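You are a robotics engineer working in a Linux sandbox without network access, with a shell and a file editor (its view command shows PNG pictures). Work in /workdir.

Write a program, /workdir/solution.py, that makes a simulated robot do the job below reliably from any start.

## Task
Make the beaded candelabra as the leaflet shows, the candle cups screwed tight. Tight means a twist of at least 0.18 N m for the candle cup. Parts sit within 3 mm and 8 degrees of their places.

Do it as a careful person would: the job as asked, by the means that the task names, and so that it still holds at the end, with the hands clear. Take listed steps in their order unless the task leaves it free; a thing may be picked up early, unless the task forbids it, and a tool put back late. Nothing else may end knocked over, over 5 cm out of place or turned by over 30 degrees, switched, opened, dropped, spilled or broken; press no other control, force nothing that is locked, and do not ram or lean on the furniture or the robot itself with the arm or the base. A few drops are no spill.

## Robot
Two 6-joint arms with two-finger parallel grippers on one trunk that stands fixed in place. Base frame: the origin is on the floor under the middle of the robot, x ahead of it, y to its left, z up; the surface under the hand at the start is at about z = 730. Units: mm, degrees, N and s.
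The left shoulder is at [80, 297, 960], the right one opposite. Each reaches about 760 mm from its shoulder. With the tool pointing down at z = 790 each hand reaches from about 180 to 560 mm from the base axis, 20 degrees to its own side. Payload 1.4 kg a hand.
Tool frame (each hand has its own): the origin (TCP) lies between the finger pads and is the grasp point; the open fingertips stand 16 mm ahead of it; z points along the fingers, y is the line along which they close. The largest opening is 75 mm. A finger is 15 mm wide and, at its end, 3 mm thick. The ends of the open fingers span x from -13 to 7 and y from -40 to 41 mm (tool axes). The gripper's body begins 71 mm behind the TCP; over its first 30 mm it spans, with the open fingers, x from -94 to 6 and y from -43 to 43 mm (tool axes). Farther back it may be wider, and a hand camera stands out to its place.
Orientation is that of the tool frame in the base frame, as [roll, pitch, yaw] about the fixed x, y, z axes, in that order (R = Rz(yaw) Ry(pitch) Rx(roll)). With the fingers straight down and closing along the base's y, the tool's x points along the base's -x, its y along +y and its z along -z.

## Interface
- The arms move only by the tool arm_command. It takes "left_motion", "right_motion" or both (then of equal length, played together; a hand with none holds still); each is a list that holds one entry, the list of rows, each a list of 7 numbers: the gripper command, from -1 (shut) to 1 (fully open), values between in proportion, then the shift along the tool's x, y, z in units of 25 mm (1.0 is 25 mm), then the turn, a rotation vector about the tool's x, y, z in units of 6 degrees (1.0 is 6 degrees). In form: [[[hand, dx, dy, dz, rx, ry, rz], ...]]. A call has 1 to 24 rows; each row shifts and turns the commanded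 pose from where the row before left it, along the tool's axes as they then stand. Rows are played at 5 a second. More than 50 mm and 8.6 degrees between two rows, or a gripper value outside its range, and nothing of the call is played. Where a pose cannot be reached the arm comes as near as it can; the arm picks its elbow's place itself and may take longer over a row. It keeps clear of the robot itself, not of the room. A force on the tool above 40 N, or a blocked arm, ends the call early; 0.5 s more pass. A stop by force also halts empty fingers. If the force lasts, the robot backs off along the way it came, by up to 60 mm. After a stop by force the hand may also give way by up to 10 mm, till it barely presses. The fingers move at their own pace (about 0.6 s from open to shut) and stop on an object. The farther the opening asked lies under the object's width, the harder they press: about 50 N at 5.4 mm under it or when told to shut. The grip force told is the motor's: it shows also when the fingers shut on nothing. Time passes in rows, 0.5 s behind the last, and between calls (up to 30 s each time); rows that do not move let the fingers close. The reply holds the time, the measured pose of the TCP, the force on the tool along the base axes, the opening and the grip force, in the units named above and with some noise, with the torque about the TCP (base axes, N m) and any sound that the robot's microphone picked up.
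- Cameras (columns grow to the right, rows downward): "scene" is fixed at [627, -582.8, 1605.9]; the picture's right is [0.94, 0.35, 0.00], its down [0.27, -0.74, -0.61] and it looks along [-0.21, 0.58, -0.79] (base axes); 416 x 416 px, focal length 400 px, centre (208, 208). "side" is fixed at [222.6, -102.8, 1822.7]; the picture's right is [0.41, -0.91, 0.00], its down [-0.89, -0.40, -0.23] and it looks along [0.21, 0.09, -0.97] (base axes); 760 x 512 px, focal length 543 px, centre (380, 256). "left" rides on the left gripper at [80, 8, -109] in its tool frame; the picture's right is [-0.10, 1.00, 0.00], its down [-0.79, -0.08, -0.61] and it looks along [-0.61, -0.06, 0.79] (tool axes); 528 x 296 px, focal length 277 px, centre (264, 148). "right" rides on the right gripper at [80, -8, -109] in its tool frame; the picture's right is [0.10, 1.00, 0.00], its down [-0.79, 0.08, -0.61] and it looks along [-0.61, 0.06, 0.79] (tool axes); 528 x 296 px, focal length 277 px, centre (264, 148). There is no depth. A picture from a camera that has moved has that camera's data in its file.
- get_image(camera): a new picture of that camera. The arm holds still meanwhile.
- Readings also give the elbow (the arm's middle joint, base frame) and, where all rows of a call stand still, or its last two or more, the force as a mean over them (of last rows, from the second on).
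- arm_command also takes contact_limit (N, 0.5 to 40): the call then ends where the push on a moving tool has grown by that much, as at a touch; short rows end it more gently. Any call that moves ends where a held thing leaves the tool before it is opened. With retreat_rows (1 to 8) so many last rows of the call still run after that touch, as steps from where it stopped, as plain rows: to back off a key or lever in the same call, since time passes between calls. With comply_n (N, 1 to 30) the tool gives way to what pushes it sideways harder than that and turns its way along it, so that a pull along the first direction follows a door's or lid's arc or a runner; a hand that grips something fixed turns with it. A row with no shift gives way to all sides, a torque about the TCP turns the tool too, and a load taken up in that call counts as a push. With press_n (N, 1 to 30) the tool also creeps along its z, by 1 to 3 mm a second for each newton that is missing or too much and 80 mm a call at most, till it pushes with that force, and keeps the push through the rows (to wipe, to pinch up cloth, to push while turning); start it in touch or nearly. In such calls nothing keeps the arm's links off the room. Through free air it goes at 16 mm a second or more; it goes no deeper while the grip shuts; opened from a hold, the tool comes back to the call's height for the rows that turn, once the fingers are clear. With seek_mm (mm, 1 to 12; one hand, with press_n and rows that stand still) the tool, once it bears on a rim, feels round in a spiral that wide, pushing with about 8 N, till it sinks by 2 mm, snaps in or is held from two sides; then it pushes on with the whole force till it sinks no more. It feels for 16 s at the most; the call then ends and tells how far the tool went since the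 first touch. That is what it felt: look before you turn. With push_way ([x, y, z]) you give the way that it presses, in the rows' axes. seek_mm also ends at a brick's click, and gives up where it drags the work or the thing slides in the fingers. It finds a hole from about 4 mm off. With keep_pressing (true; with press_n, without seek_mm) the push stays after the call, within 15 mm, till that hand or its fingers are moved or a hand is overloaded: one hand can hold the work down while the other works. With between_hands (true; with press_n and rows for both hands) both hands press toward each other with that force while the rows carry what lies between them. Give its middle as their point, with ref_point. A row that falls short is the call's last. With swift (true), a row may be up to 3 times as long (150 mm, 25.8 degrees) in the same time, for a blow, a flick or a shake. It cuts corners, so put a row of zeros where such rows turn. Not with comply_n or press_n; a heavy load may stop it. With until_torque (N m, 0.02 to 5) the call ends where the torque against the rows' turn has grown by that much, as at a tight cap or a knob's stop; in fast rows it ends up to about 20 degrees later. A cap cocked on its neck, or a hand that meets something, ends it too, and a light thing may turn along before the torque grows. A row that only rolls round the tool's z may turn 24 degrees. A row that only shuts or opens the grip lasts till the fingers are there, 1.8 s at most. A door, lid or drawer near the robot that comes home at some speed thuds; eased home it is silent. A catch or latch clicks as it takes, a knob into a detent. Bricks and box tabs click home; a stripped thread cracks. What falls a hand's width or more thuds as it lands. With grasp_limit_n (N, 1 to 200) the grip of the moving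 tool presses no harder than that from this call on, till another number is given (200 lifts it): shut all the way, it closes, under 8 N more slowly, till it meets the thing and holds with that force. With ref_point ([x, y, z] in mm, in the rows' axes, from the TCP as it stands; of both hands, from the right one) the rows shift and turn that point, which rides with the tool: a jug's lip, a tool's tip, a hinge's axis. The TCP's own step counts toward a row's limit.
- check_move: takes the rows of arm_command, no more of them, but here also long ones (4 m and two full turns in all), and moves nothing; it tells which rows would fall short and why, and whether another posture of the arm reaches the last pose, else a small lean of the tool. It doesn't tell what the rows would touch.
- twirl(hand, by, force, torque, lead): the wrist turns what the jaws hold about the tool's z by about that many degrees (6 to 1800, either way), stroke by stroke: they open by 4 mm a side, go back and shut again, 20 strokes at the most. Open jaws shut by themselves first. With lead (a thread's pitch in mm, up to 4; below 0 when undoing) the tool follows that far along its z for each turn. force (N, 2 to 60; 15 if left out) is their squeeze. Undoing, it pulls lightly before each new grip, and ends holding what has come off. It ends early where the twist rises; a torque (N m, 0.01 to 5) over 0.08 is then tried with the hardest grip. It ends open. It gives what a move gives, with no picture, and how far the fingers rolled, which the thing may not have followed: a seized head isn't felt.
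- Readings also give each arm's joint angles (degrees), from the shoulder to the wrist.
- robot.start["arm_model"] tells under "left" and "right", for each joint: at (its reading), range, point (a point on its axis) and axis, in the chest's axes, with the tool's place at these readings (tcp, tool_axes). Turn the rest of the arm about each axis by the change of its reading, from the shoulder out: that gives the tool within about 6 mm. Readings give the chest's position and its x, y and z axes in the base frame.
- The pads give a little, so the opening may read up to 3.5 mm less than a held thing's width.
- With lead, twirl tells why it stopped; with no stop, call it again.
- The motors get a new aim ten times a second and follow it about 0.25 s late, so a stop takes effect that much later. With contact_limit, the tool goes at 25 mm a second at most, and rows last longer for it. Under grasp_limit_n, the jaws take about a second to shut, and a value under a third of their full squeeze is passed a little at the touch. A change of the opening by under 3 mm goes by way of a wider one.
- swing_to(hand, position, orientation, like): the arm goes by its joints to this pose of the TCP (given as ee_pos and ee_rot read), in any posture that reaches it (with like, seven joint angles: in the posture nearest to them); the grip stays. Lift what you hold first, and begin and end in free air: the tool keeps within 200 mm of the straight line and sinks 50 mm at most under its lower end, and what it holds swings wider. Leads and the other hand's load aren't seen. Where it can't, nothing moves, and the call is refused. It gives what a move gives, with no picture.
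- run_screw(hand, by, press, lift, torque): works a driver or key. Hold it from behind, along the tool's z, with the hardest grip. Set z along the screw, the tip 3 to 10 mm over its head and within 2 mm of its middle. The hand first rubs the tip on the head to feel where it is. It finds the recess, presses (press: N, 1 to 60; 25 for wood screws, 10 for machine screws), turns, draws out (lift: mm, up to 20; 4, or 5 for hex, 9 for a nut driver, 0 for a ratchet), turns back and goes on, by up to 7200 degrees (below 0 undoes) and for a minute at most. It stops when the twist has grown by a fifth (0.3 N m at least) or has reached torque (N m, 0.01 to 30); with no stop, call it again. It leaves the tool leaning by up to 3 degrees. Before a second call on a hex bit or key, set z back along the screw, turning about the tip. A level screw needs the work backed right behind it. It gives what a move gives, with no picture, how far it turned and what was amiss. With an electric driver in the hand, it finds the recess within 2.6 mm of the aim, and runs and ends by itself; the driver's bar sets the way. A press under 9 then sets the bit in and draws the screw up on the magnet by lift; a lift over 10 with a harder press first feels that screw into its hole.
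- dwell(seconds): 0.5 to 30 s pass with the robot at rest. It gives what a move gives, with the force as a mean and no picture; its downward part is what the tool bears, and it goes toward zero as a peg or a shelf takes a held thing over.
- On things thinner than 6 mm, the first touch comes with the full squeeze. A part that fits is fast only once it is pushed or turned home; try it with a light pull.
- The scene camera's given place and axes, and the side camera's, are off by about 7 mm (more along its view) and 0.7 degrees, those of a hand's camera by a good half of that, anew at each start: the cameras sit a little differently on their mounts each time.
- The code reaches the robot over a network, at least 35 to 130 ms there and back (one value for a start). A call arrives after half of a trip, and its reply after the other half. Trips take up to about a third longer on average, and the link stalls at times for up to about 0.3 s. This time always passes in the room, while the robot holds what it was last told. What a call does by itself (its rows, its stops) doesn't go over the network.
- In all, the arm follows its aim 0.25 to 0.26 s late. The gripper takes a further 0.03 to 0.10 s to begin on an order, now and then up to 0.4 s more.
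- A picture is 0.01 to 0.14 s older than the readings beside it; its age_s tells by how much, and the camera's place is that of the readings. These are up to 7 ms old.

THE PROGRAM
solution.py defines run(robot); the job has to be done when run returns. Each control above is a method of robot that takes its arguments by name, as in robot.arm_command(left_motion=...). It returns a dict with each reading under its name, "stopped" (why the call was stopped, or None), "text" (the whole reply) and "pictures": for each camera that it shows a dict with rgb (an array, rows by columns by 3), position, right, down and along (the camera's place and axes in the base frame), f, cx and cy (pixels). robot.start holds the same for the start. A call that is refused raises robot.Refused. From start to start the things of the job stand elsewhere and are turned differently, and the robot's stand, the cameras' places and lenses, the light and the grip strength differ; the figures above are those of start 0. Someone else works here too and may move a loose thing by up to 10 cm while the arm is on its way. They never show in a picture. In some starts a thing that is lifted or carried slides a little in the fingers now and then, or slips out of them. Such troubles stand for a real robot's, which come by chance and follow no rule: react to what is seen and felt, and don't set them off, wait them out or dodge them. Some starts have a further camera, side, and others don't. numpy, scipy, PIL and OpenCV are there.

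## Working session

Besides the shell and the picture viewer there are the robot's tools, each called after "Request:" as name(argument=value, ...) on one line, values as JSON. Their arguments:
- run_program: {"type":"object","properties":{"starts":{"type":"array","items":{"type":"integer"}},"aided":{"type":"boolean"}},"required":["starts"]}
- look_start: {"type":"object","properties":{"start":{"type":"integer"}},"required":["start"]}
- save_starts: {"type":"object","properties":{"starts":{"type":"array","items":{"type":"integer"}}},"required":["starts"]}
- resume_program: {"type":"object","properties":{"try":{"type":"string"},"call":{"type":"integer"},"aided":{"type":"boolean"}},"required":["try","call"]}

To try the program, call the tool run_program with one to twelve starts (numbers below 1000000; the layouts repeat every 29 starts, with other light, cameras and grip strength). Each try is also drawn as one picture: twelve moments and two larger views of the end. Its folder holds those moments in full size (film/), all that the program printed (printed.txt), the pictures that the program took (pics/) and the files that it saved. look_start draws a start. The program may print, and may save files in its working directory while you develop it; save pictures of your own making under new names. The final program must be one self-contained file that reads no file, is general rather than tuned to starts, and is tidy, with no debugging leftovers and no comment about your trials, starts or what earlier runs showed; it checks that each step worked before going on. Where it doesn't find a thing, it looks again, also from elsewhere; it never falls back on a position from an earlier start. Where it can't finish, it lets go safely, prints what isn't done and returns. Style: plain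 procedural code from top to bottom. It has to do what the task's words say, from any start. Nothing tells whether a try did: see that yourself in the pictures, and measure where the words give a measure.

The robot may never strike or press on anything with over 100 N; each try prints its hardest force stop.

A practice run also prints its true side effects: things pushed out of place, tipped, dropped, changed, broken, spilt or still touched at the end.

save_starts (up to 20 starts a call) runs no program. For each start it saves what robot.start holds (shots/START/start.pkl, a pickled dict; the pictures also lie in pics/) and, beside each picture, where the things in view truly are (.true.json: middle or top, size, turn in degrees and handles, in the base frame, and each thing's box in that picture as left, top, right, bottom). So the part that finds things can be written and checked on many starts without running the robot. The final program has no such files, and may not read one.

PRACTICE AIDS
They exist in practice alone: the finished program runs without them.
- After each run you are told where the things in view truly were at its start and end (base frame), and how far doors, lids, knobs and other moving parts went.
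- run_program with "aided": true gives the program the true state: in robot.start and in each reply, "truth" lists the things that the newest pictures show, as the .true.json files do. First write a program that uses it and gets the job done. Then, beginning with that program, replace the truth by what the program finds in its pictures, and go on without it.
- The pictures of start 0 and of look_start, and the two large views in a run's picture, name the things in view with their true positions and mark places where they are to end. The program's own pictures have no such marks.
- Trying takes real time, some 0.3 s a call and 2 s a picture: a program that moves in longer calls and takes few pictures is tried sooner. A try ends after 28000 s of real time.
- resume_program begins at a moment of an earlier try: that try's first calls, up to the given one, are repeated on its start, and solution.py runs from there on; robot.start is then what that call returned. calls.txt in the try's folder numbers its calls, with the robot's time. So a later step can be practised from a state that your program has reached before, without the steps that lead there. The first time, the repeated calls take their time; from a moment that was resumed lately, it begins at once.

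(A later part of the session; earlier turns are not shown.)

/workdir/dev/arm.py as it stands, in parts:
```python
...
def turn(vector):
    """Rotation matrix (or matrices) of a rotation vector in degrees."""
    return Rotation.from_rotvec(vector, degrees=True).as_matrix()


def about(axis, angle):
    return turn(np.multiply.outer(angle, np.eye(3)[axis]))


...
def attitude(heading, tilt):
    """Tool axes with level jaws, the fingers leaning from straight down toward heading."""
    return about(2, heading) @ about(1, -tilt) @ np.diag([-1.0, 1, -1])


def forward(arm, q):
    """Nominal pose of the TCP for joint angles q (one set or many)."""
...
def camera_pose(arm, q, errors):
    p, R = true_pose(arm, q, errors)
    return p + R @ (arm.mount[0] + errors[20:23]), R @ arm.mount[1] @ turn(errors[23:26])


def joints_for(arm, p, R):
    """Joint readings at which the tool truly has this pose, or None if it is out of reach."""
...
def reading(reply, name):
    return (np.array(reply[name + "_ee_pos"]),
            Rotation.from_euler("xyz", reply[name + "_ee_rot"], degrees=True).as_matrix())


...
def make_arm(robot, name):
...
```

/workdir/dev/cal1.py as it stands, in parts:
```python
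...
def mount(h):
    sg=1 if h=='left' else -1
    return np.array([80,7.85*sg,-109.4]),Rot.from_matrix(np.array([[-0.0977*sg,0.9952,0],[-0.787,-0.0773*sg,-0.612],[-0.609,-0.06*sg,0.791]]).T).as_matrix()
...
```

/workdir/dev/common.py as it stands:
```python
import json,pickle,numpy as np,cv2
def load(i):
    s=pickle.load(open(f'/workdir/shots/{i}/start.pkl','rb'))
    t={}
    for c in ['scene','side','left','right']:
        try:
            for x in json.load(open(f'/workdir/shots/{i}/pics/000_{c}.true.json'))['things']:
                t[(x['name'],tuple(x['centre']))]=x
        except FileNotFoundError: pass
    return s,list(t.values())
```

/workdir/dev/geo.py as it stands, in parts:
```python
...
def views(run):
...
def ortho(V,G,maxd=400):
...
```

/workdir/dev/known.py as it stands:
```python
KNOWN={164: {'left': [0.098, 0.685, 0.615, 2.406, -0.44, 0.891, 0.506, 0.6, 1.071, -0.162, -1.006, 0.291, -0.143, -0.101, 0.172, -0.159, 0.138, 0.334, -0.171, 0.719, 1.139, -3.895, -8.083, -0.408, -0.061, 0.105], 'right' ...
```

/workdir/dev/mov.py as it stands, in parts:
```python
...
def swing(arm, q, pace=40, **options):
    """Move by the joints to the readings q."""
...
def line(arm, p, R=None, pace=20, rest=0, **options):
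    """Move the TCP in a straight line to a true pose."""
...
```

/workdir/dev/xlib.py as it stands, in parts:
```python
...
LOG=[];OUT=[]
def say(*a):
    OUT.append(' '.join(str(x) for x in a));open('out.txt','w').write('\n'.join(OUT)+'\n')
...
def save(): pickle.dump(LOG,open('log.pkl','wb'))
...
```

```bash
cd /workdir; cut -c1-260 runs/008_start10/out.txt; echo; cut -c1-200 runs/008_start34/out.txt | head -44
```

```text
shut p [ 455.5 -263.8  768.4] aim-p [ 1.  -0.4 -0.8] F [-0.6, -0.4, -0.2] M [0.02, 0.01, -0.02] w 26.6 t 8.6  
in hand [ 3.  -0.2 10.1] {'name': 'candle cup', 'centre': [530.0, -84.0, 862.0], 'size': [28.0, 27.0, 36.0], 'yaw': -172.0, 'tilt': 0, 'foot_top_z': [844.0, 880.0]}
try 3 0 down 9.8 p [528.  -83.6 857.5] aim-p [2.1 0.6 0. ] F [1.6, 0.3, 0.3] M [-0.05, 0.04, 0.01] w 26.6 t 23.5 8 (right hand): CONTACT; CP line 
    [ 1.3  0.3 15. ] 0
up p [527.4 -84.2 865.1] aim-p [0.6 0.6 2.1] F [-0.4, 0.3, -1.5] M [0.02, -0.03, 0.02] w 26.6 t 24.7  
try -3 0 down 8.1 p [523.  -85.9 859.2] aim-p [1.7 0.4 0. ] F [-3.1, -0.2, 0.5] M [0.0, 0.0, -0.03] w 26.6 t 28.6 8 (right hand): CONTACT; CP line 
    [-3.7 -1.7 16. ] 0
up p [521.2 -86.4 864.3] aim-p [1.8 0.6 3. ] F [-0.6, 1.2, -1.1] M [0.04, 0.0, -0.02] w 26.6 t 29.6  
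try 0 3 down 7.8 p [524.3 -82.  859.5] aim-p [ 1.9  0.6 -0. ] F [1.2, 0.5, -0.5] M [0.0, 0.02, 0.04] w 26.6 t 33.3 7 (right hand): CONTACT; CP line 
    [-2.7  1.3 16. ] 0
up p [522.4 -82.8 864.2] aim-p [1.9 0.8 3.1] F [2.2, 1.1, -0.7] M [-0.01, -0.02, -0.02] w 26.6 t 34.4  
try 1.5 0 down 14.8 p [527.5 -84.7 852.5] aim-p [1.3 1.2 0. ] F [-5.7, -1.7, -0.3] M [-0.03, 0.0, -0.03] w 26.6 t 38.9 11 (right hand): CONTACT; CP line 
    [ 0.3  0.3 10. ] 0
up p [526.3 -85.4 864.5] aim-p [1.2 0.7 2.8] F [-0.1, -0.4, -1.7] M [0.02, -0.04, 0.03] w 26.6 t 40.2  
try -1.5 0 down 8.2 p [523.2 -85.5 859. ] aim-p [2.9 0.7 0. ] F [-2.0, -1.5, 0.5] M [0.0, 0.01, -0.02] w 26.6 t 44.1 8 (right hand): CONTACT; CP line 
    [-3.7 -0.7 16. ] 0
up p [521.7 -86.6 865.4] aim-p [1.6 1.1 1.9] F [1.0, 1.7, -0.1] M [0.04, -0.01, -0.01] w 26.6 t 45.1  
try 0 0 down 14.4 p [526.  -84.8 852.9] aim-p [1.5 0.7 0. ] F [-0.7, 0.3, 0.3] M [-0.07, -0.19, -0.04] w 26.6 t 49.9 12 (right hand): CONTACT; CP line 
    [-1.7  0.3 10. ] 0
first p [525.9 -83.3 852. ] aim-p [ 1.5  1.  -2.1] F [-2.9, -0.6, 2.6] M [-0.14, -0.05, 0.02] w 26.6 t 52.4  
    [-1.7  0.3 10. ] yaw 143.0 tilt 0 {}
stroke 0 p [526.1 -82.7 852.6] aim-p [ 1.4  0.4 -0.7] F [-0.7, -0.8, 0.1] M [-0.19, 0.22, 0.07] w 25.8 t 62.7  
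    [-1.7  0.3  9. ] yaw 55.0 tilt 0 {}
stroke 1 p [525.9 -82.4 851.3] aim-p [1.5 0.1 0.1] F [-1.9, -1.0, 0.0] M [-0.06, 0.0, 0.06] w 26.6 t 72.5  
    [-1.7  0.3  9. ] yaw -34.0 tilt 0 {}
stroke 2 p [526.  -82.6 851.5] aim-p [ 1.4  0.3 -0.6] F [-2.7, -1.8, 0.1] M [-0.09, -0.12, 0.03] w 25.8 t 82.3  
    [-1.7  0.3  9. ] yaw -123.0 tilt 0 {}
stroke 3 p [525.9 -83.3 850.7] aim-p [ 1.6  1.  -0.3] F [-3.0, -0.6, 1.9] M [-0.31, 0.12, 0.0] w 26.6 t 92.0  
    [-1.7  0.3  9. ] yaw 148.0 tilt 0 {}
stroke 4 p [526.  -83.1 850.7] aim-p [ 1.4  0.8 -0.9] F [-0.1, 0.2, 3.8] M [-0.18, 0.28, 0.05] w 26.2 t 101.8  
    [-1.7  0.3  8. ] yaw 59.0 tilt 0 {}
stroke 5 p [525.8 -82.8 850.5] aim-p [ 1.7  0.5 -1.1] F [-2.1, -0.2, 0.2] M [-0.24, 0.08, -0.03] w 26.6 t 111.6  
    [-1.7  0.3  8. ] yaw -30.0 tilt 0 {}
stroke 6 p [525.9 -83.3 848. ] aim-p [1.6 1.  0.8] F [-2.2, -0.5, 0.2] M [-0.13, -0.07, 0.08] w 26.2 t 121.4  
    [-1.7  0.3  8. ] yaw -120.0 tilt 0 {}
stroke 7 p [526.1 -83.7 848.9] aim-p [ 1.4  1.4 -0.5] F [-2.1, -1.2, 0.5] M [-0.21, -0.07, -0.01] w 26.2 t 131.2  
    [-1.7  0.3  8. ] yaw 152.0 tilt 0 {}
stroke 8 p [526.3 -83.4 848.7] aim-p [ 1.2  1.1 -0.8] F [0.1, 0.4, 1.2] M [-0.23, 0.21, 0.05] w 26.2 t 140.9  
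    [-1.7  0.3  7. ] yaw 63.0 tilt 0 {}
stroke 9 p [525.7 -83.  848.5] aim-p [ 1.8  0.7 -1.1] F [-2.0, -0.9, 0.6] M [-0.17, -0.01, -0.01] w 26.2 t 150.8  
    [-1.7  0.3  7. ] yaw -26.0 tilt 0 {}
stroke 10 p [526.5 -83.6 847.7] aim-p [ 1.   1.3 -0.8] F [-1.2, 0.1, 0.4] M [-0.32, 0.15, 0.07] w 26.6 t 160.5  
    [-1.7  0.3  7. ] yaw -115.0 tilt 0 {}
stroke 11 p [526.  -83.1 846.6] aim-p [ 1.5  0.8 -0.2] F [-1.0, -0.9, 0.7] M [-0.28, 0.13, 0.01] w 25.8 t 170.3  
    [-1.7  0.3  7. ] yaw 156.0 tilt 0 {}
stroke 12 p [525.9 -83.  846.6] aim-p [ 1.6  0.7 -0.7] F [-0.9, -0.3, 1.3] M [-0.21, 0.15, 0.05] w 26.6 t 180.1  
    [-1.7  0.3  6. ] yaw 67.0 tilt 0 {}
stroke 13 p [526.2 -83.  845.4] aim-p [1.3 0.7 0. ] F [-1.7, -1.5, 1.8] M [-0.04, 0.01, 0.07] w 25.8 t 189.9  
    [-1.7  0.3  6. ] yaw -22.0 tilt 0 {}
stroke 14 p [525.9 -83.  844.9] aim-p [ 1.6  0.7 -0. ] F [-1.1, 0.4, 0.6] M [-0.22, 0.3, 0.03] w 26.6 t 199.6  
    [-1.7  0.3  6. ] yaw -111.0 tilt 0 {}
stroke 15 p [525.2 -83.  844.4] aim-p [0. 0. 0.] F [2.1, 0.2, 2.3] M [0.01, 0.08, -0.07] w 25.8 t 209.1 10 (right hand): the torque grew by the amount asked; CP is now the measured one 
    [-1.7  0.3  6. ] yaw -173.0 tilt 0 {}
released p [525.4 -83.6 843.7] aim-p [-0.2  0.6  0.7] F [1.0, 0.6, -0.3] M [-0.01, 0.0, -0.01] w 44.8 t 210.5  
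    [-1.7  0.3  6. ] yaw -173.0 tilt 0 {}

shut p [ 395.4 -414.4  758.9] aim-p [ 0.2  1.  -0.3] F [-0.3, 0.2, 1.9] M [-0.02, 0.05, -0.01] w 26.6 t 9.4  
in hand [5.  0.3 8.6] {'name': 'candle cup', 'centre': [528.0, -134.0, 863.0], 'size': [28.0, 27.0, 36.0], 'yaw': 105.0, 'tilt': 1, 'foot_top_z': [845.0, 881.0]}
try 3 0 down 9.0 p [ 531.3 -132.6  858. ] aim-p [ 1.3 -0.   0. ] F [-1.2, -1.0, 1.3] M [0.0, 0.03, 0.04] w 26.6 t 25.3 8 (right hand): CONTACT; CP line 
    [ 1.3  0.4 15. ] 1
up p [ 530.1 -132.1  863.7] aim-p [ 1.2 -0.5  3.3] F [-1.0, 0.2, -1.1] M [0.02, -0.02, 0.02] w 26.6 t 26.4  
try -3 0 down 7.8 p [ 525.9 -134.8  859.2] aim-p [1.  0.2 0. ] F [-0.7, -0.3, 0.3] M [-0.03, 0.0, 0.03] w 26.6 t 30.2 7 (right hand): CONTACT; CP line 
    [-3.7 -1.6 16. ] 1
up p [ 524.5 -134.3  864.3] aim-p [ 1.4 -0.4  2.7] F [0.0, 0.2, -1.4] M [0.01, -0.05, 0.01] w 26.6 t 31.4  
try 0 3 down 14.7 p [ 528.8 -131.1  852.3] aim-p [-0.1  0.3  0.1] F [-2.9, -2.7, -0.2] M [0.28, -0.2, 0.04] w 26.6 t 35.8 10 (right hand): CONTACT; CP line 
    [ 0.3  0.4 10. ] 0
up p [ 528.2 -130.8  864.2] aim-p [ 0.7 -0.3  2.8] F [-0.5, -1.4, -1.1] M [0.0, 0.0, 0.02] w 26.6 t 37.2  
try 1.5 0 down 8.9 p [ 529.7 -133.2  858.1] aim-p [1.5 0.1 0.2] F [-2.0, -0.1, -0.4] M [0.0, 0.0, -0.04] w 26.6 t 41.4 9 (right hand): CONTACT; CP line 
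    [-0.7  0.4 16. ] 0
up p [ 529.5 -132.2  864.3] aim-p [ 0.2 -0.9  2.7] F [-0.5, -0.2, -2.3] M [-0.01, -0.02, -0.05] w 26.6 t 42.5  
try -1.5 0 down 14.4 p [ 527.5 -133.1  852.6] aim-p [ 0.9 -1.   0.1] F [-2.2, -0.7, 0.8] M [-0.04, -0.21, 0.01] w 26.6 t 47.0 10 (right hand): CONTACT; CP line 
    [-1.7  0.4 10. ] 0
up p [ 526.7 -132.2  862.8] aim-p [ 0.8 -1.   4.2] F [-0.2, -0.3, -1.7] M [0.02, 0.0, 0.04] w 26.6 t 48.3  
try 0 0 down 8.1 p [ 529.1 -132.6  858.9] aim-p [ 0.6 -1.   0. ] F [-0.1, 0.1, 0.6] M [-0.02, 0.06, 0.0] w 26.6 t 52.2 7 (right hand): CONTACT; CP line 
    [-0.7  1.4 16. ] 0
first p [ 530.1 -134.1  858.6] aim-p [-0.6  0.5 -2.6] F [-2.3, -1.8, 3.6] M [0.04, 0.05, 0.05] w 26.6 t 54.8  
    [ 0.3 -3.6 16. ] yaw 60.0 tilt 1 {}
stroke 0 p [ 529.5 -132.5  858.6] aim-p [ 0.1 -1.1 -0.7] F [-1.4, -1.7, 0.1] M [0.0, -0.02, -0.02] w 0.0 t 64.8  
    [ 13.3 -11.6 -62. ] yaw 57.0 tilt 90 {}
stroke 1 p [ 529.5 -132.3  857.9] aim-p [ 0.  -1.3 -0.4] F [-1.8, -1.4, 0.0] M [0.0, 0.01, 0.04] w 0.0 t 74.7  
    [ 13.3 -11.6 -62. ] yaw 57.0 tilt 90 {}
stroke 2 p [ 529.8 -132.5  857.9] aim-p [-0.3 -1.1 -0.9] F [-2.1, -0.8, 0.4] M [0.03, -0.02, 0.01] w 0.0 t 84.6  
    [ 13.3 -11.6 -62. ] yaw 57.0 tilt 90 {}
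stroke 3 p [ 530.1 -132.7  857.4] aim-p [-0.6 -0.9 -1. ] F [-1.9, -0.1, -0.8] M [0.05, 0.0, -0.01] w 0.0 t 94.6  
    [ 13.3 -11.6 -62. ] yaw 57.0 tilt 90 {}
stroke 4 p [ 529.3 -133.   857.1] aim-p [ 0.2 -0.7 -1.1] F [-1.3, -1.7, -0.4] M [0.01, -0.03, 0.03] w 0.0 t 104.5  
    [ 13.3 -11.6 -62. ] yaw 57.0 tilt 90 {}
stroke 5 p [ 529.1 -131.6  856.5] aim-p [ 0.4 -2.  -1.1] F [-1.6, -1.5, 0.5] M [0.01, -0.02, 0.02] w 0.0 t 114.7  
    [ 13.3 -11.6 -62. ] yaw 57.0 tilt 90 {}
stroke 6 p [ 529.3 -131.5  856.2] aim-p [ 0.2 -2.1 -1.3] F [-1.5, -0.9, 0.3] M [0.04, 0.0, -0.01] w 0.0 t 124.9  
    [ 13.3 -11.6 -62. ] yaw 57.0 tilt 90 {}
stroke 7 p [ 528.9 -132.1  855.2] aim-p [ 0.6 -1.5 -0.7] F [-1.8, -0.7, -0.7] M [0.03, 0.01, 0.0] w 0.0 t 134.8  
    [ 13.3 -11.6 -62. ] yaw 57.0 tilt 90 {}
stroke 8 p [ 528.7 -131.7  855.2] aim-p [ 0.8 -1.9 -1.2] F [-1.0, -1.0, 0.2] M [0.01, -0.04, 0.01] w 0.0 t 144.8  
    [ 13.3 -11.6 -62. ] yaw 57.0 tilt 90 {}
stroke 9 p [ 528.4 -131.3  854.8] aim-p [ 1.2 -2.3 -1.3] F [-1.3, -0.9, 0.5] M [-0.03, -0.02, 0.01] w 0.0 t 155.1  
    [ 13.3 -11.6 -62. ] yaw 57.0 tilt 90 {}
stroke 10 p [ 528.3 -131.9  853.8] aim-p [ 1.3 -1.7 -0.8] F [-2.1, -1.4, -0.6] M [0.0, 0.0, 0.0] w 0.0 t 165.0  
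    [ 13.3 -11.6 -62. ] yaw 57.0 tilt 90 {}
stroke 11 p [ 529.  -131.6  853.2] aim-p [ 0.6 -2.  -0.7] F [-4.0, -1.5, -0.6] M [0.02, -0.03, 0.01] w 0.0 t 175.0  
```

```bash
cd /workdir; cat > dev/sheet.py <<'E'
import pickle,cv2,numpy as np,sys
def sheet(ims,cols=3,scale=1,fn='pics/a.png'):
    ims=list(ims);ims+=[ims[0]*0]*(-len(ims)%cols)
    im=np.vstack([np.hstack(ims[i:i+cols]) for i in range(0,len(ims),cols)])
    cv2.imwrite(fn,cv2.resize(im[...,::-1],None,fx=scale,fy=scale,interpolation=cv2.INTER_CUBIC))
def log(run): return pickle.load(open(f'runs/{run}/log.pkl','rb'))
E
python3 - <<'E'
import sys;sys.path.insert(0,'dev')
from sheet import *
ims=[]
for run in('007_start9','007_start10','008_start10','008_start34'):
    L=log(run)
    for tag,k in (('at',0),('above',-1),('obs',0)):
        ims.append([x for x in L if x['tag']==tag][k]['rgb'][::-1,::-1])
sheet(ims)
E
```

```text
(no output)
```

View /workdir/pics/a.png

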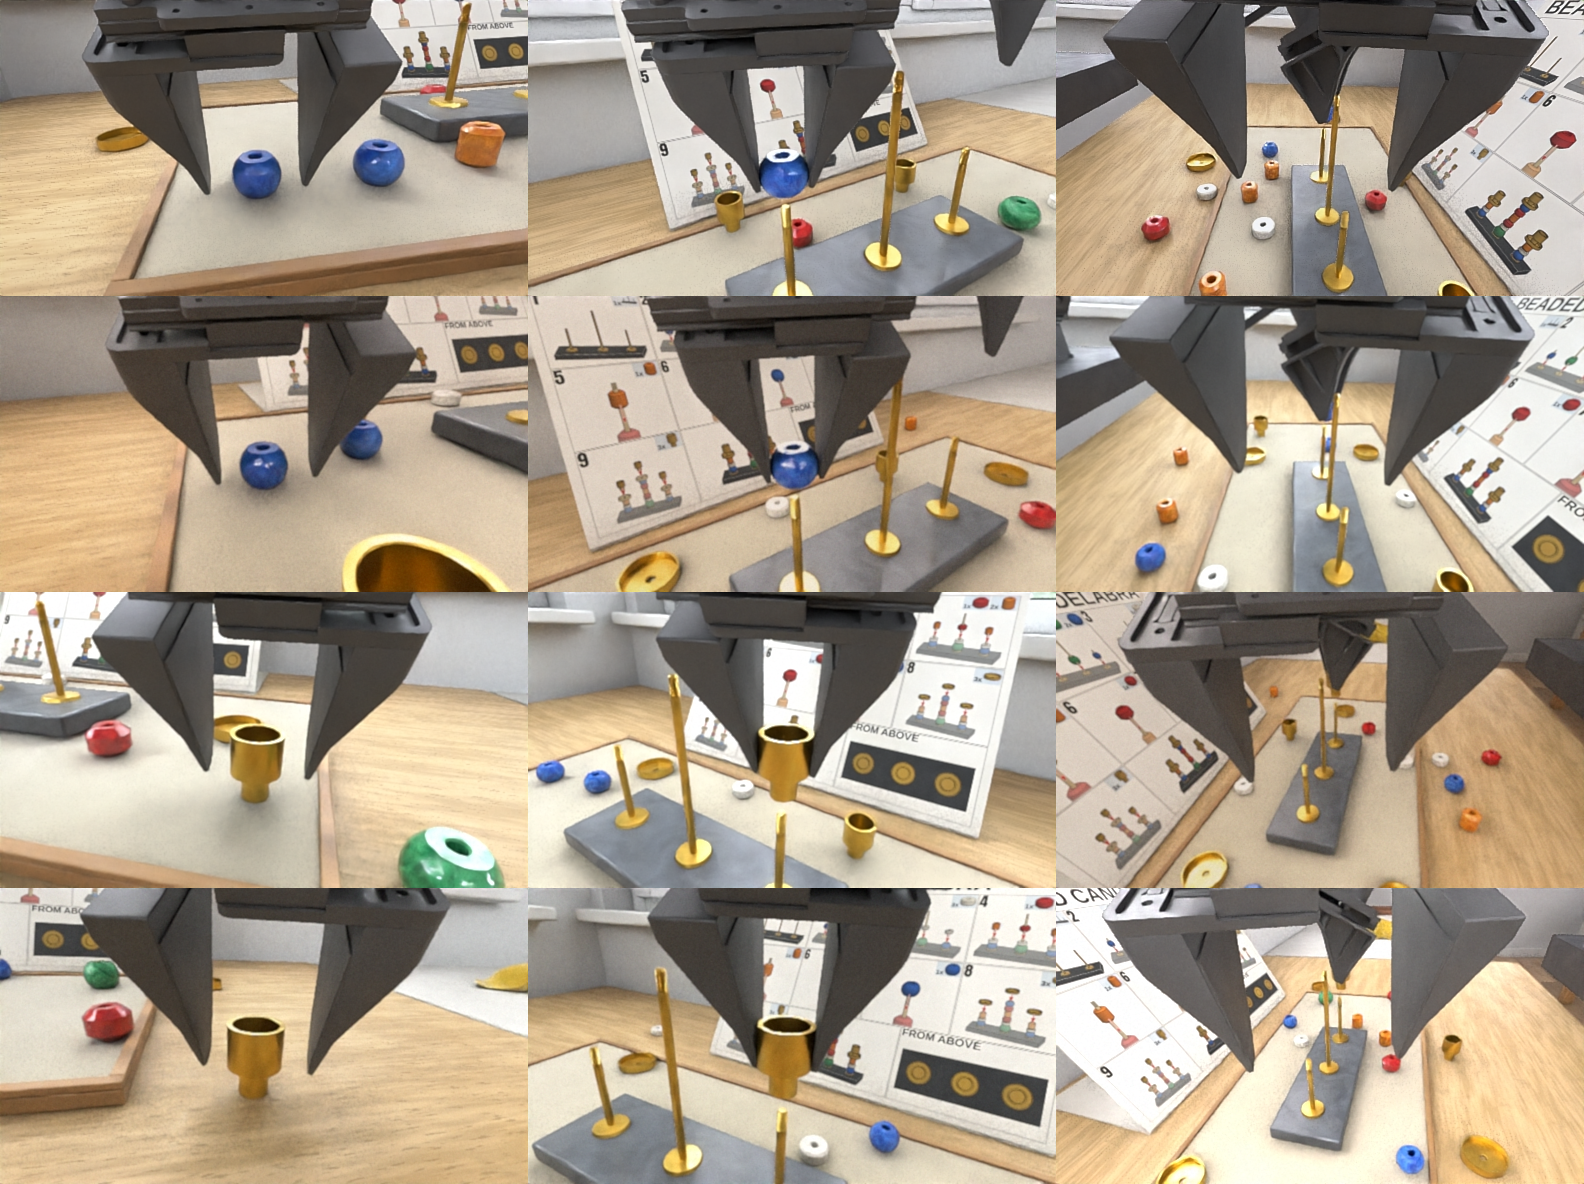

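```bash
cd /workdir; cat > dev/mx.py <<'E'
import sys;sys.path.insert(0,'dev')
from geo import *
ims=[]
for run,y0 in (('runs/006_start9',45),('runs/006_start34',-55.4)):
    V,Z=views(run)
    X,Y=np.meshgrid(np.arange(860,240,-1.25),y0+np.arange(480,-480,-1.25),indexing='ij')
    im=ortho(V,np.dstack([X,Y,0*X+737]),520)
    for x in range(250,860,50): cv2.putText(im,str(x),(2,int((860-x)/1.25)+4),0,.35,(255,0,0));cv2.line(im,(25,int((860-x)/1.25)),(40,int((860-x)/1.25)),(255,0,0))
    for y in range(-450,451,50): cv2.putText(im,str(y),(int((480-y)/1.25)-10,12),0,.35,(255,0,0));cv2.line(im,(int((480-y)/1.25),15),(int((480-y)/1.25),25),(255,0,0))
    ims.append(im)
cv2.imwrite('pics/a.png',np.hstack(ims)[...,::-1])
E
python3 dev/mx.py 2>/dev/null; python3 - <<'E'
import cv2,numpy as np
ims=[]
for f in ('088_right','093_right'):
    im=cv2.imread(f'runs/005_start9/pics/{f}.png')[::-1,::-1][:210]
    im=cv2.resize((255*(im/255.)**.6).astype(np.uint8),None,fx=2.5,fy=2.5,interpolation=cv2.INTER_CUBIC)
    for u in range(0,528,50):
        for v in range(0,210,50): cv2.circle(im,(int(u*2.5+1),int(v*2.5+1)),2,(0,0,255),-1)
    ims.append(im)
cv2.imwrite('pics/b.png',np.vstack(ims))
E
```

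```text
(no output)
```

View /workdir/pics/a.png

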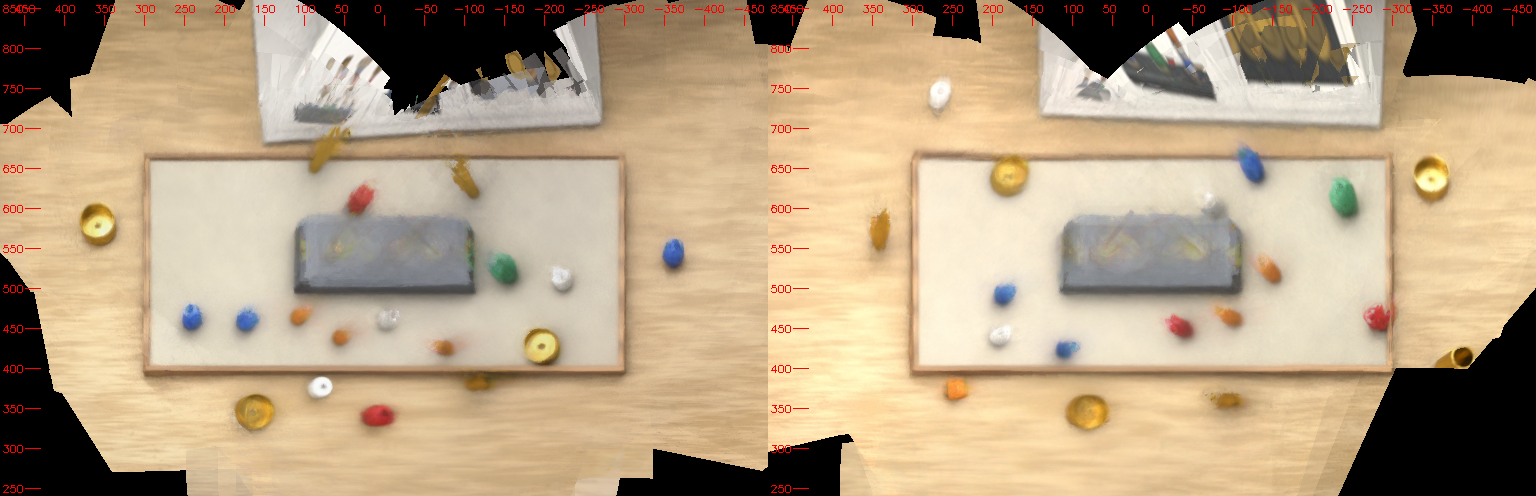

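View /workdir/pics/b.png

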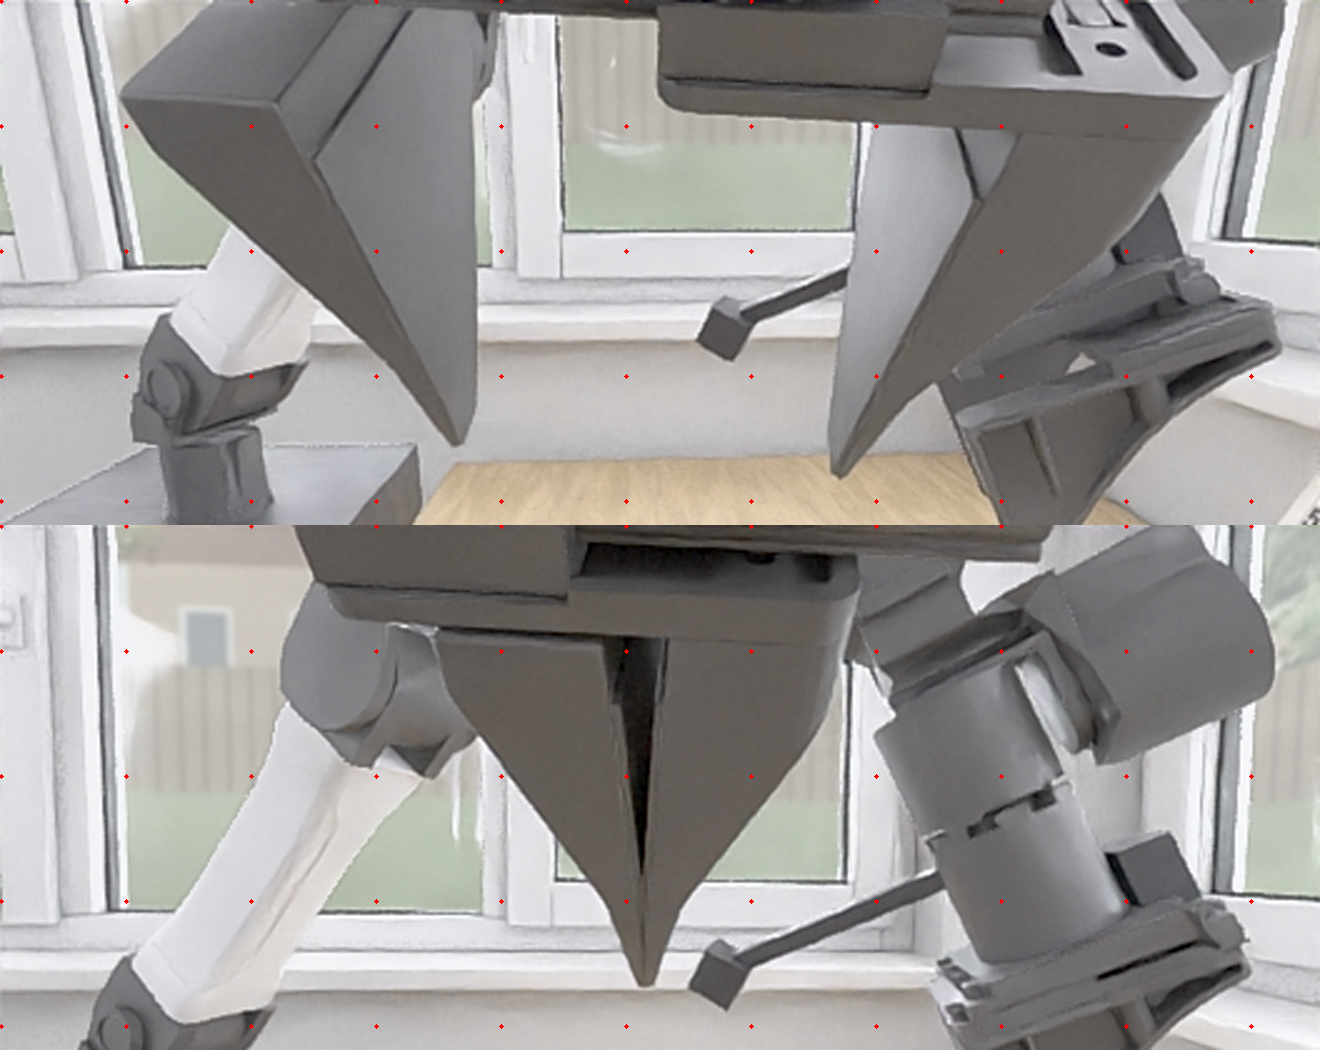

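```bash
cd /workdir; cat > dev/fing.py <<'E'
import sys;sys.path.insert(0,'dev')
from arm import *
from known import KNOWN
import common
np.set_printoptions(precision=1,suppress=True)
st,_=common.load(9);arm=make_arm(SimpleNamespace(start=st),'right');e=np.array(KNOWN[164]['right'])
c=arm.mount[0]+e[20:23];R=arm.mount[1]@turn(e[23:26]);print(c,st['pictures']['right']['f'])
def ray(u): u=np.array([527,295])-(np.array(u)-.75)/2.5;return R@[(u[0]-263.5)/277,(u[1]-147.5)/277,1]
def tri(a,b,sg):
    A=np.c_[ray(a),-ray(b)];t=np.linalg.lstsq(A,[0,sg*37.5,0],rcond=None)[0];return c+ray(b)*t[1],np.linalg.norm(A@t-[0,sg*37.5,0]).round(1)
for a,b,sg in (((458,443),(645,460),1),((122,95),(436,107),1),((275,103),(602,120),1),((836,475),(650,460),-1),((1228,90),(858,60),-1),((660,100),(330,85),-1),((316,162),(612,176),1)): print(*tri(a,b,sg))
for u in ((455,443),(395,373),(318,300),(150,145),(122,95),(843,474),(900,408),(980,335),(1150,200),(1215,110)):
    d=ray(u);print('x=6',c+d*(6-c[0])/d[0])
for u,y in (((465,443),37.5),((476,410),37.5),((477,250),37.5),((477,100),37.5),((495,60),37.5),((830,470),-37.5),((834,400),-37.5),((856,250),-37.5),((872,125),-37.5)):
    d=ray(u);print('y',c+d*(y-c[1])/d[1])
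E
python3 dev/fing.py; python3 - <<'E'
import sys;sys.path.insert(0,'dev')
import common,numpy as np
print({(round(s['pictures'][h]['f'],1),s['pictures'][h]['cx'],s['pictures'][h]['cy']) for s in (common.load(i)[0] for i in range(0,40,3)) for h in('left','right')})
E
```

```text
[  77.2   -8.7 -107.4] 277.0
[ 8.   0.1 10.7] 0.1
[  8.2  23.2 -63.8] 0.8
[  9.2   4.  -64. ] 0.3
[ 5.3 -0.6 15. ] 0.2
[  5.5 -22.8 -70.5] 0.9
[  7.4  35.3 -65.3] 0.5
[  7.1   3.6 -55.1] 0.6
x=6 [ 6.  39.5 13.9]
x=6 [ 6.  45.3 -8.8]
x=6 [  6.   52.4 -26.9]
x=6 [  6.   63.9 -54.5]
x=6 [  6.   63.3 -61.4]
x=6 [  6.  -38.9  12.8]
x=6 [  6.  -43.6 -10.7]
x=6 [  6.  -49.7 -30.4]
x=6 [  6.  -60.1 -55.9]
x=6 [  6.  -60.3 -67.5]
y [ 5.8 37.5 13.9]
y [-2.7 37.5 14.2]
y [-23.9  37.5 -11.9]
y [-41.4  37.5 -34.4]
y [-55.9  37.5 -34.7]
y [  2.6 -37.5  17.4]
y [ -9.8 -37.5   9.9]
y [-27.2 -37.5 -16. ]
y [-41.8 -37.5 -33.9]
{(277.0, 264.0, 148.0)}
```

```bash
cd /workdir; cat > dev/sv.py <<'E'

# Looks over the table by the left hand (mirrored for the right): swing and reach
# from the shoulder, height, heading and tilt.
SURVEY = [(20, 290, 960, 20, 0), (22, 470, 960, 15, 14), (25, 540, 900, -40, 36), (0, 500, 950, -58, 20),
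          (-18, 520, 970, -6, 27), (-12, 330, 880, 14, 20), (-28, 390, 870, -25, 34), (-32, 400, 965, -32, 4),
          (-42, 470, 955, 0, 24), (-45, 300, 950, -62, 0)]
PARKED = (22, 290, 960, 22, 5)


def station(arm, swing_angle, reach, height, heading, tilt):
    p = about(2, swing_angle * arm.side) @ [reach, 0, height] + arm.shoulder * [1, 1, 0]
    return joints_for(arm, p, attitude(heading * arm.side, tilt))
E
cat > dev/e3.py <<'E'
def run(robot):
    A=[make_arm(robot,n) for n in('left','right')];t=time.time()
    for a in A: swing(a,station(a,*PARKED))
    for a in A:
        for s in SURVEY:
            z=swing(a,station(a,*s));z and say(s,z)
            p=robot.get_image(camera=a.name)['pictures'][a.name];LOG.append(dict(name=a.name,pic=p,read=reading(a.reply,a.name)))
        swing(a,station(a,*PARKED))
    LOG.append(dict(start=robot.start));save()
import time
E
cat dev/arm.py dev/mov.py dev/sv.py dev/xlib.py dev/e3.py > solution.py; python3 - <<'E'
import sys;sys.path.insert(0,'dev')
from solution import *
import common
st,_=common.load(9);arm=make_arm(SimpleNamespace(start=st),'left')
Q=[station(arm,*s) for s in [PARKED]+SURVEY+[PARKED]]
cov=np.zeros((12,21),int);X,Y=np.meshgrid(np.arange(800,249,-50),np.arange(500,-501,-50),indexing='ij')
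for a,b in zip(Q,Q[1:]):
    p,R=forward(arm,np.linspace(a,b,30));over=(abs(p[:,0]-530)<75)&(abs(p[:,1])<270)
    print(b,p[-1],p[over,2].min() if over.any() else None)
    c,M=camera_pose(arm,b,arm.errors);q=(np.dstack([X,Y,0*X+745])-c)@M;u=q[...,:2]/q[...,2:]*277
    cov+=(abs(u[...,0])<250)&(abs(u[...,1])<138)&(q[...,2]>0)&(np.linalg.norm(q,axis=-1)<480)&((u[...,1]<-40)|(abs(u[...,0])<55)&(u[...,1]<90)|(abs(u[...,0])>130+u[...,1]))
print(cov+cov[:,::-1])
E
```

```text
[20.  13.6 93.8 72.5  0.  -0. ] [332.5 399.2 960. ] None
[22.  45.9 44.  76.2 -1.7  6.8] [495.8 476.1 960. ] None
[ 31.3  61.5  31.6  73.8 -33.8  67.2] [549.4 528.2 900. ] NoneTraceback (most recent call last):
  File "<stdin>", line 8, in <module>
    delta = np.subtract(stop, start, dtype=type(dt))
TypeError: unsupported operand type(s) for -: 'NoneType' and 'float'
```

```bash
cd /workdir; python3 - <<'E'
import re
s=open('dev/sv.py').read()
a=s.index('SURVEY =');b=s.index('PARKED')
s=s[:a]+'''SURVEY = [(20, 290, 960, 20, 0), (20, 490, 950, 22, 22), (25, 520, 890, -38, 36), (0, 460, 945, -55, 24),
          (-20, 550, 950, -8, 36), (-12, 330, 880, 14, 20), (-28, 390, 870, -25, 34), (-32, 390, 960, -32, 6),
          (-44, 470, 950, -2, 26), (-45, 300, 950, -62, 0)]
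'''+s[b:]
open('dev/sv.py','w').write(s)
E
cat dev/arm.py dev/mov.py dev/sv.py dev/xlib.py dev/e3.py > solution.py; python3 - <<'E'
import sys;sys.path.insert(0,'dev')
from solution import *
import common
st,_=common.load(9);arm=make_arm(SimpleNamespace(start=st),'left')
Q=[station(arm,*s) for s in [PARKED]+SURVEY+[PARKED]];print([q is None for q in Q])
cov=np.zeros((12,21),int);X,Y=np.meshgrid(np.arange(800,249,-50),np.arange(500,-501,-50),indexing='ij')
for a,b in zip(Q,Q[1:]):
    p,R=forward(arm,np.linspace(a,b,30));over=(abs(p[:,0]-530)<75)&(abs(p[:,1])<270)
    print(b,p[-1],p[over,2].min() if over.any() else None)
    c,M=camera_pose(arm,b,arm.errors);q=(np.dstack([X,Y,0*X+745])-c)@M;u=q[...,:2]/q[...,2:]*277
    cov+=(abs(u[...,0])<250)&(abs(u[...,1])<138)&(q[...,2]>0)&(np.linalg.norm(q,axis=-1)<480)&((u[...,1]<-40)|(abs(u[...,0])<55)&(u[...,1]<90)|(abs(u[...,0])>130+u[...,1]))
print(cov+cov[:,::-1])
E
```

```text
[False, False, False, False, False, False, False, False, False, False, False, False]
[20.  13.6 93.8 72.5  0.  -0. ] [332.5 399.2 960. ] None
[19.9 40.1 57.4 60.5  0.8 -1.9] [520.4 467.6 950. ] None
[ 31.4  50.7  54.2  60.8 -33.4  65.1] [531.3 519.8 890. ] None
[  2.9  36.2  64.4  66.1 -20.2  55.5] [520. 300. 945.] None
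[-21.5  41.5  59.4  44.    7.9 -11. ] [576.8 111.9 950. ] 942.3019874625497
[-13.2   9.  117.9  35.2   9.  -25.8] [382.8 231.4 880. ] 909.4210538455781
[-28.5  11.6 121.8  12.6   2.   -2.9] [404.3 116.9 870. ] None
[-32.   31.3  68.4  74.3  -0.    0. ] [390.7  93.3 960. ] None
[-46.9  34.5  66.7  59.7  18.  -41.8] [398.1 -26.5 950. ] None
[-47.2  15.6  93.6  70.8   0.   14.8] [272.1  87.9 950. ] None
[22.   9.  98.8 67.3 -0.   0. ] [328.9 408.6 960. ] None
[[ 1  1  1  2  2  2  2  1  1  2  2  2  1  1  2  2  2  2  1  1  1]
 [ 2  2  2  2  3  2  2  2  2  2  2  2  2  2  2  2  3  2  2  2  2]
 [ 2  2  2  2  4  4  3  3  2  3  4  3  2  3  3  4  4  2  2  2  2]
 [ 2  2  2  3  3  5  4  4  4  5  4  5  4  4  4  5  3  3  2  2  2]
 [ 1  3  3  2  2  5  7  5  5  7  8  7  5  5  7  5  2  2  3  3  1]
 [ 3  3  3  1  3  8  9  7  8  8 10  8  8  7  9  8  3  1  3  3  3]
 [ 3  3  3  2  4  5  9  9  7  9  6  9  7  9  9  5  4  2  3  3  3]
 [ 3  3  3  3  4  5  4  7  6  6  4  6  6  7  4  5  4  3  3  3  3]
 [ 2  3  3  3  3  3  4  6  5  6  4  6  5  6  4  3  3  3  3  3  2]
 [ 2  2  2  2  1  0  1  2  4  5  4  5  4  2  1  0  1  2  2  2  2]
 [ 1  0  0  0  0  0  1  2  3  3  2  3  3  2  1  0  0  0  0  0  1]
 [ 0  0  0  0  0  0  0  1  1  2  2  2  1  1  0  0  0  0  0  0  0]]
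```

```bash
cd /workdir; python3 - <<'E'
s=open('dev/sv.py').read()
a=s.index('SURVEY =');b=s.index('PARKED')
s=s[:a]+'''SURVEY = [(25, 250, 960, 18, 0), (20, 490, 950, 22, 22), (25, 520, 890, -38, 36), (0, 460, 945, -55, 24),
          (-20, 550, 955, -8, 36), (-44, 470, 950, -2, 26), (-32, 390, 960, -32, 6), (-28, 390, 870, -25, 34),
          (-12, 330, 880, 14, 20), (-45, 290, 950, -62, 0), (-15, 230, 950, -10, 0), (10, 300, 930, -60, 0)]
'''+s[b:]
open('dev/sv.py','w').write(s)
E
cat dev/arm.py dev/mov.py dev/sv.py dev/xlib.py dev/e3.py > solution.py; python3 - <<'E'
import sys;sys.path.insert(0,'dev')
from solution import *
import common
st,_=common.load(9);arm=make_arm(SimpleNamespace(start=st),'left')
Q=[station(arm,*s) for s in [PARKED]+SURVEY+[PARKED]];print([q is None for q in Q])
cov=np.zeros((12,21),int);X,Y=np.meshgrid(np.arange(800,249,-50),np.arange(500,-501,-50),indexing='ij')
for a,b in zip(Q,Q[1:]):
    p,R=forward(arm,np.linspace(a,b,30));over=(abs(p[:,0]-530)<75)&(abs(p[:,1])<270)
    over.any() and print(p[over,2].min())
    c,M=camera_pose(arm,b,arm.errors);q=(np.dstack([X,Y,0*X+745])-c)@M;u=q[...,:2]/q[...,2:]*277
    cov+=(abs(u[...,0])<250)&(abs(u[...,1])<138)&(q[...,2]>0)&(np.linalg.norm(q,axis=-1)<480)&((u[...,1]<-40)|(abs(u[...,0])<55)&(u[...,1]<90)|(abs(u[...,0])>130+u[...,1]))
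print((cov+cov[:,::-1])[7:])
E
```

```text
[False, False, False, False, False, False, False, False, False, False, False, False, False, False]
943.9091573830838
950.0672639910294
[[4 4 5 3 4 7 6 9 7 6 4 6 7 9 6 7 4 3 5 4 4]
 [3 4 4 5 4 5 6 8 6 6 4 6 6 8 6 5 4 5 4 4 3]
 [2 3 3 4 3 3 4 4 4 7 6 7 4 4 4 3 3 4 3 3 2]
 [1 1 1 3 3 2 2 3 4 5 4 5 4 3 2 2 3 3 1 1 1]
 [1 0 0 0 1 1 1 3 3 4 4 4 3 3 1 1 1 0 0 0 1]]
```

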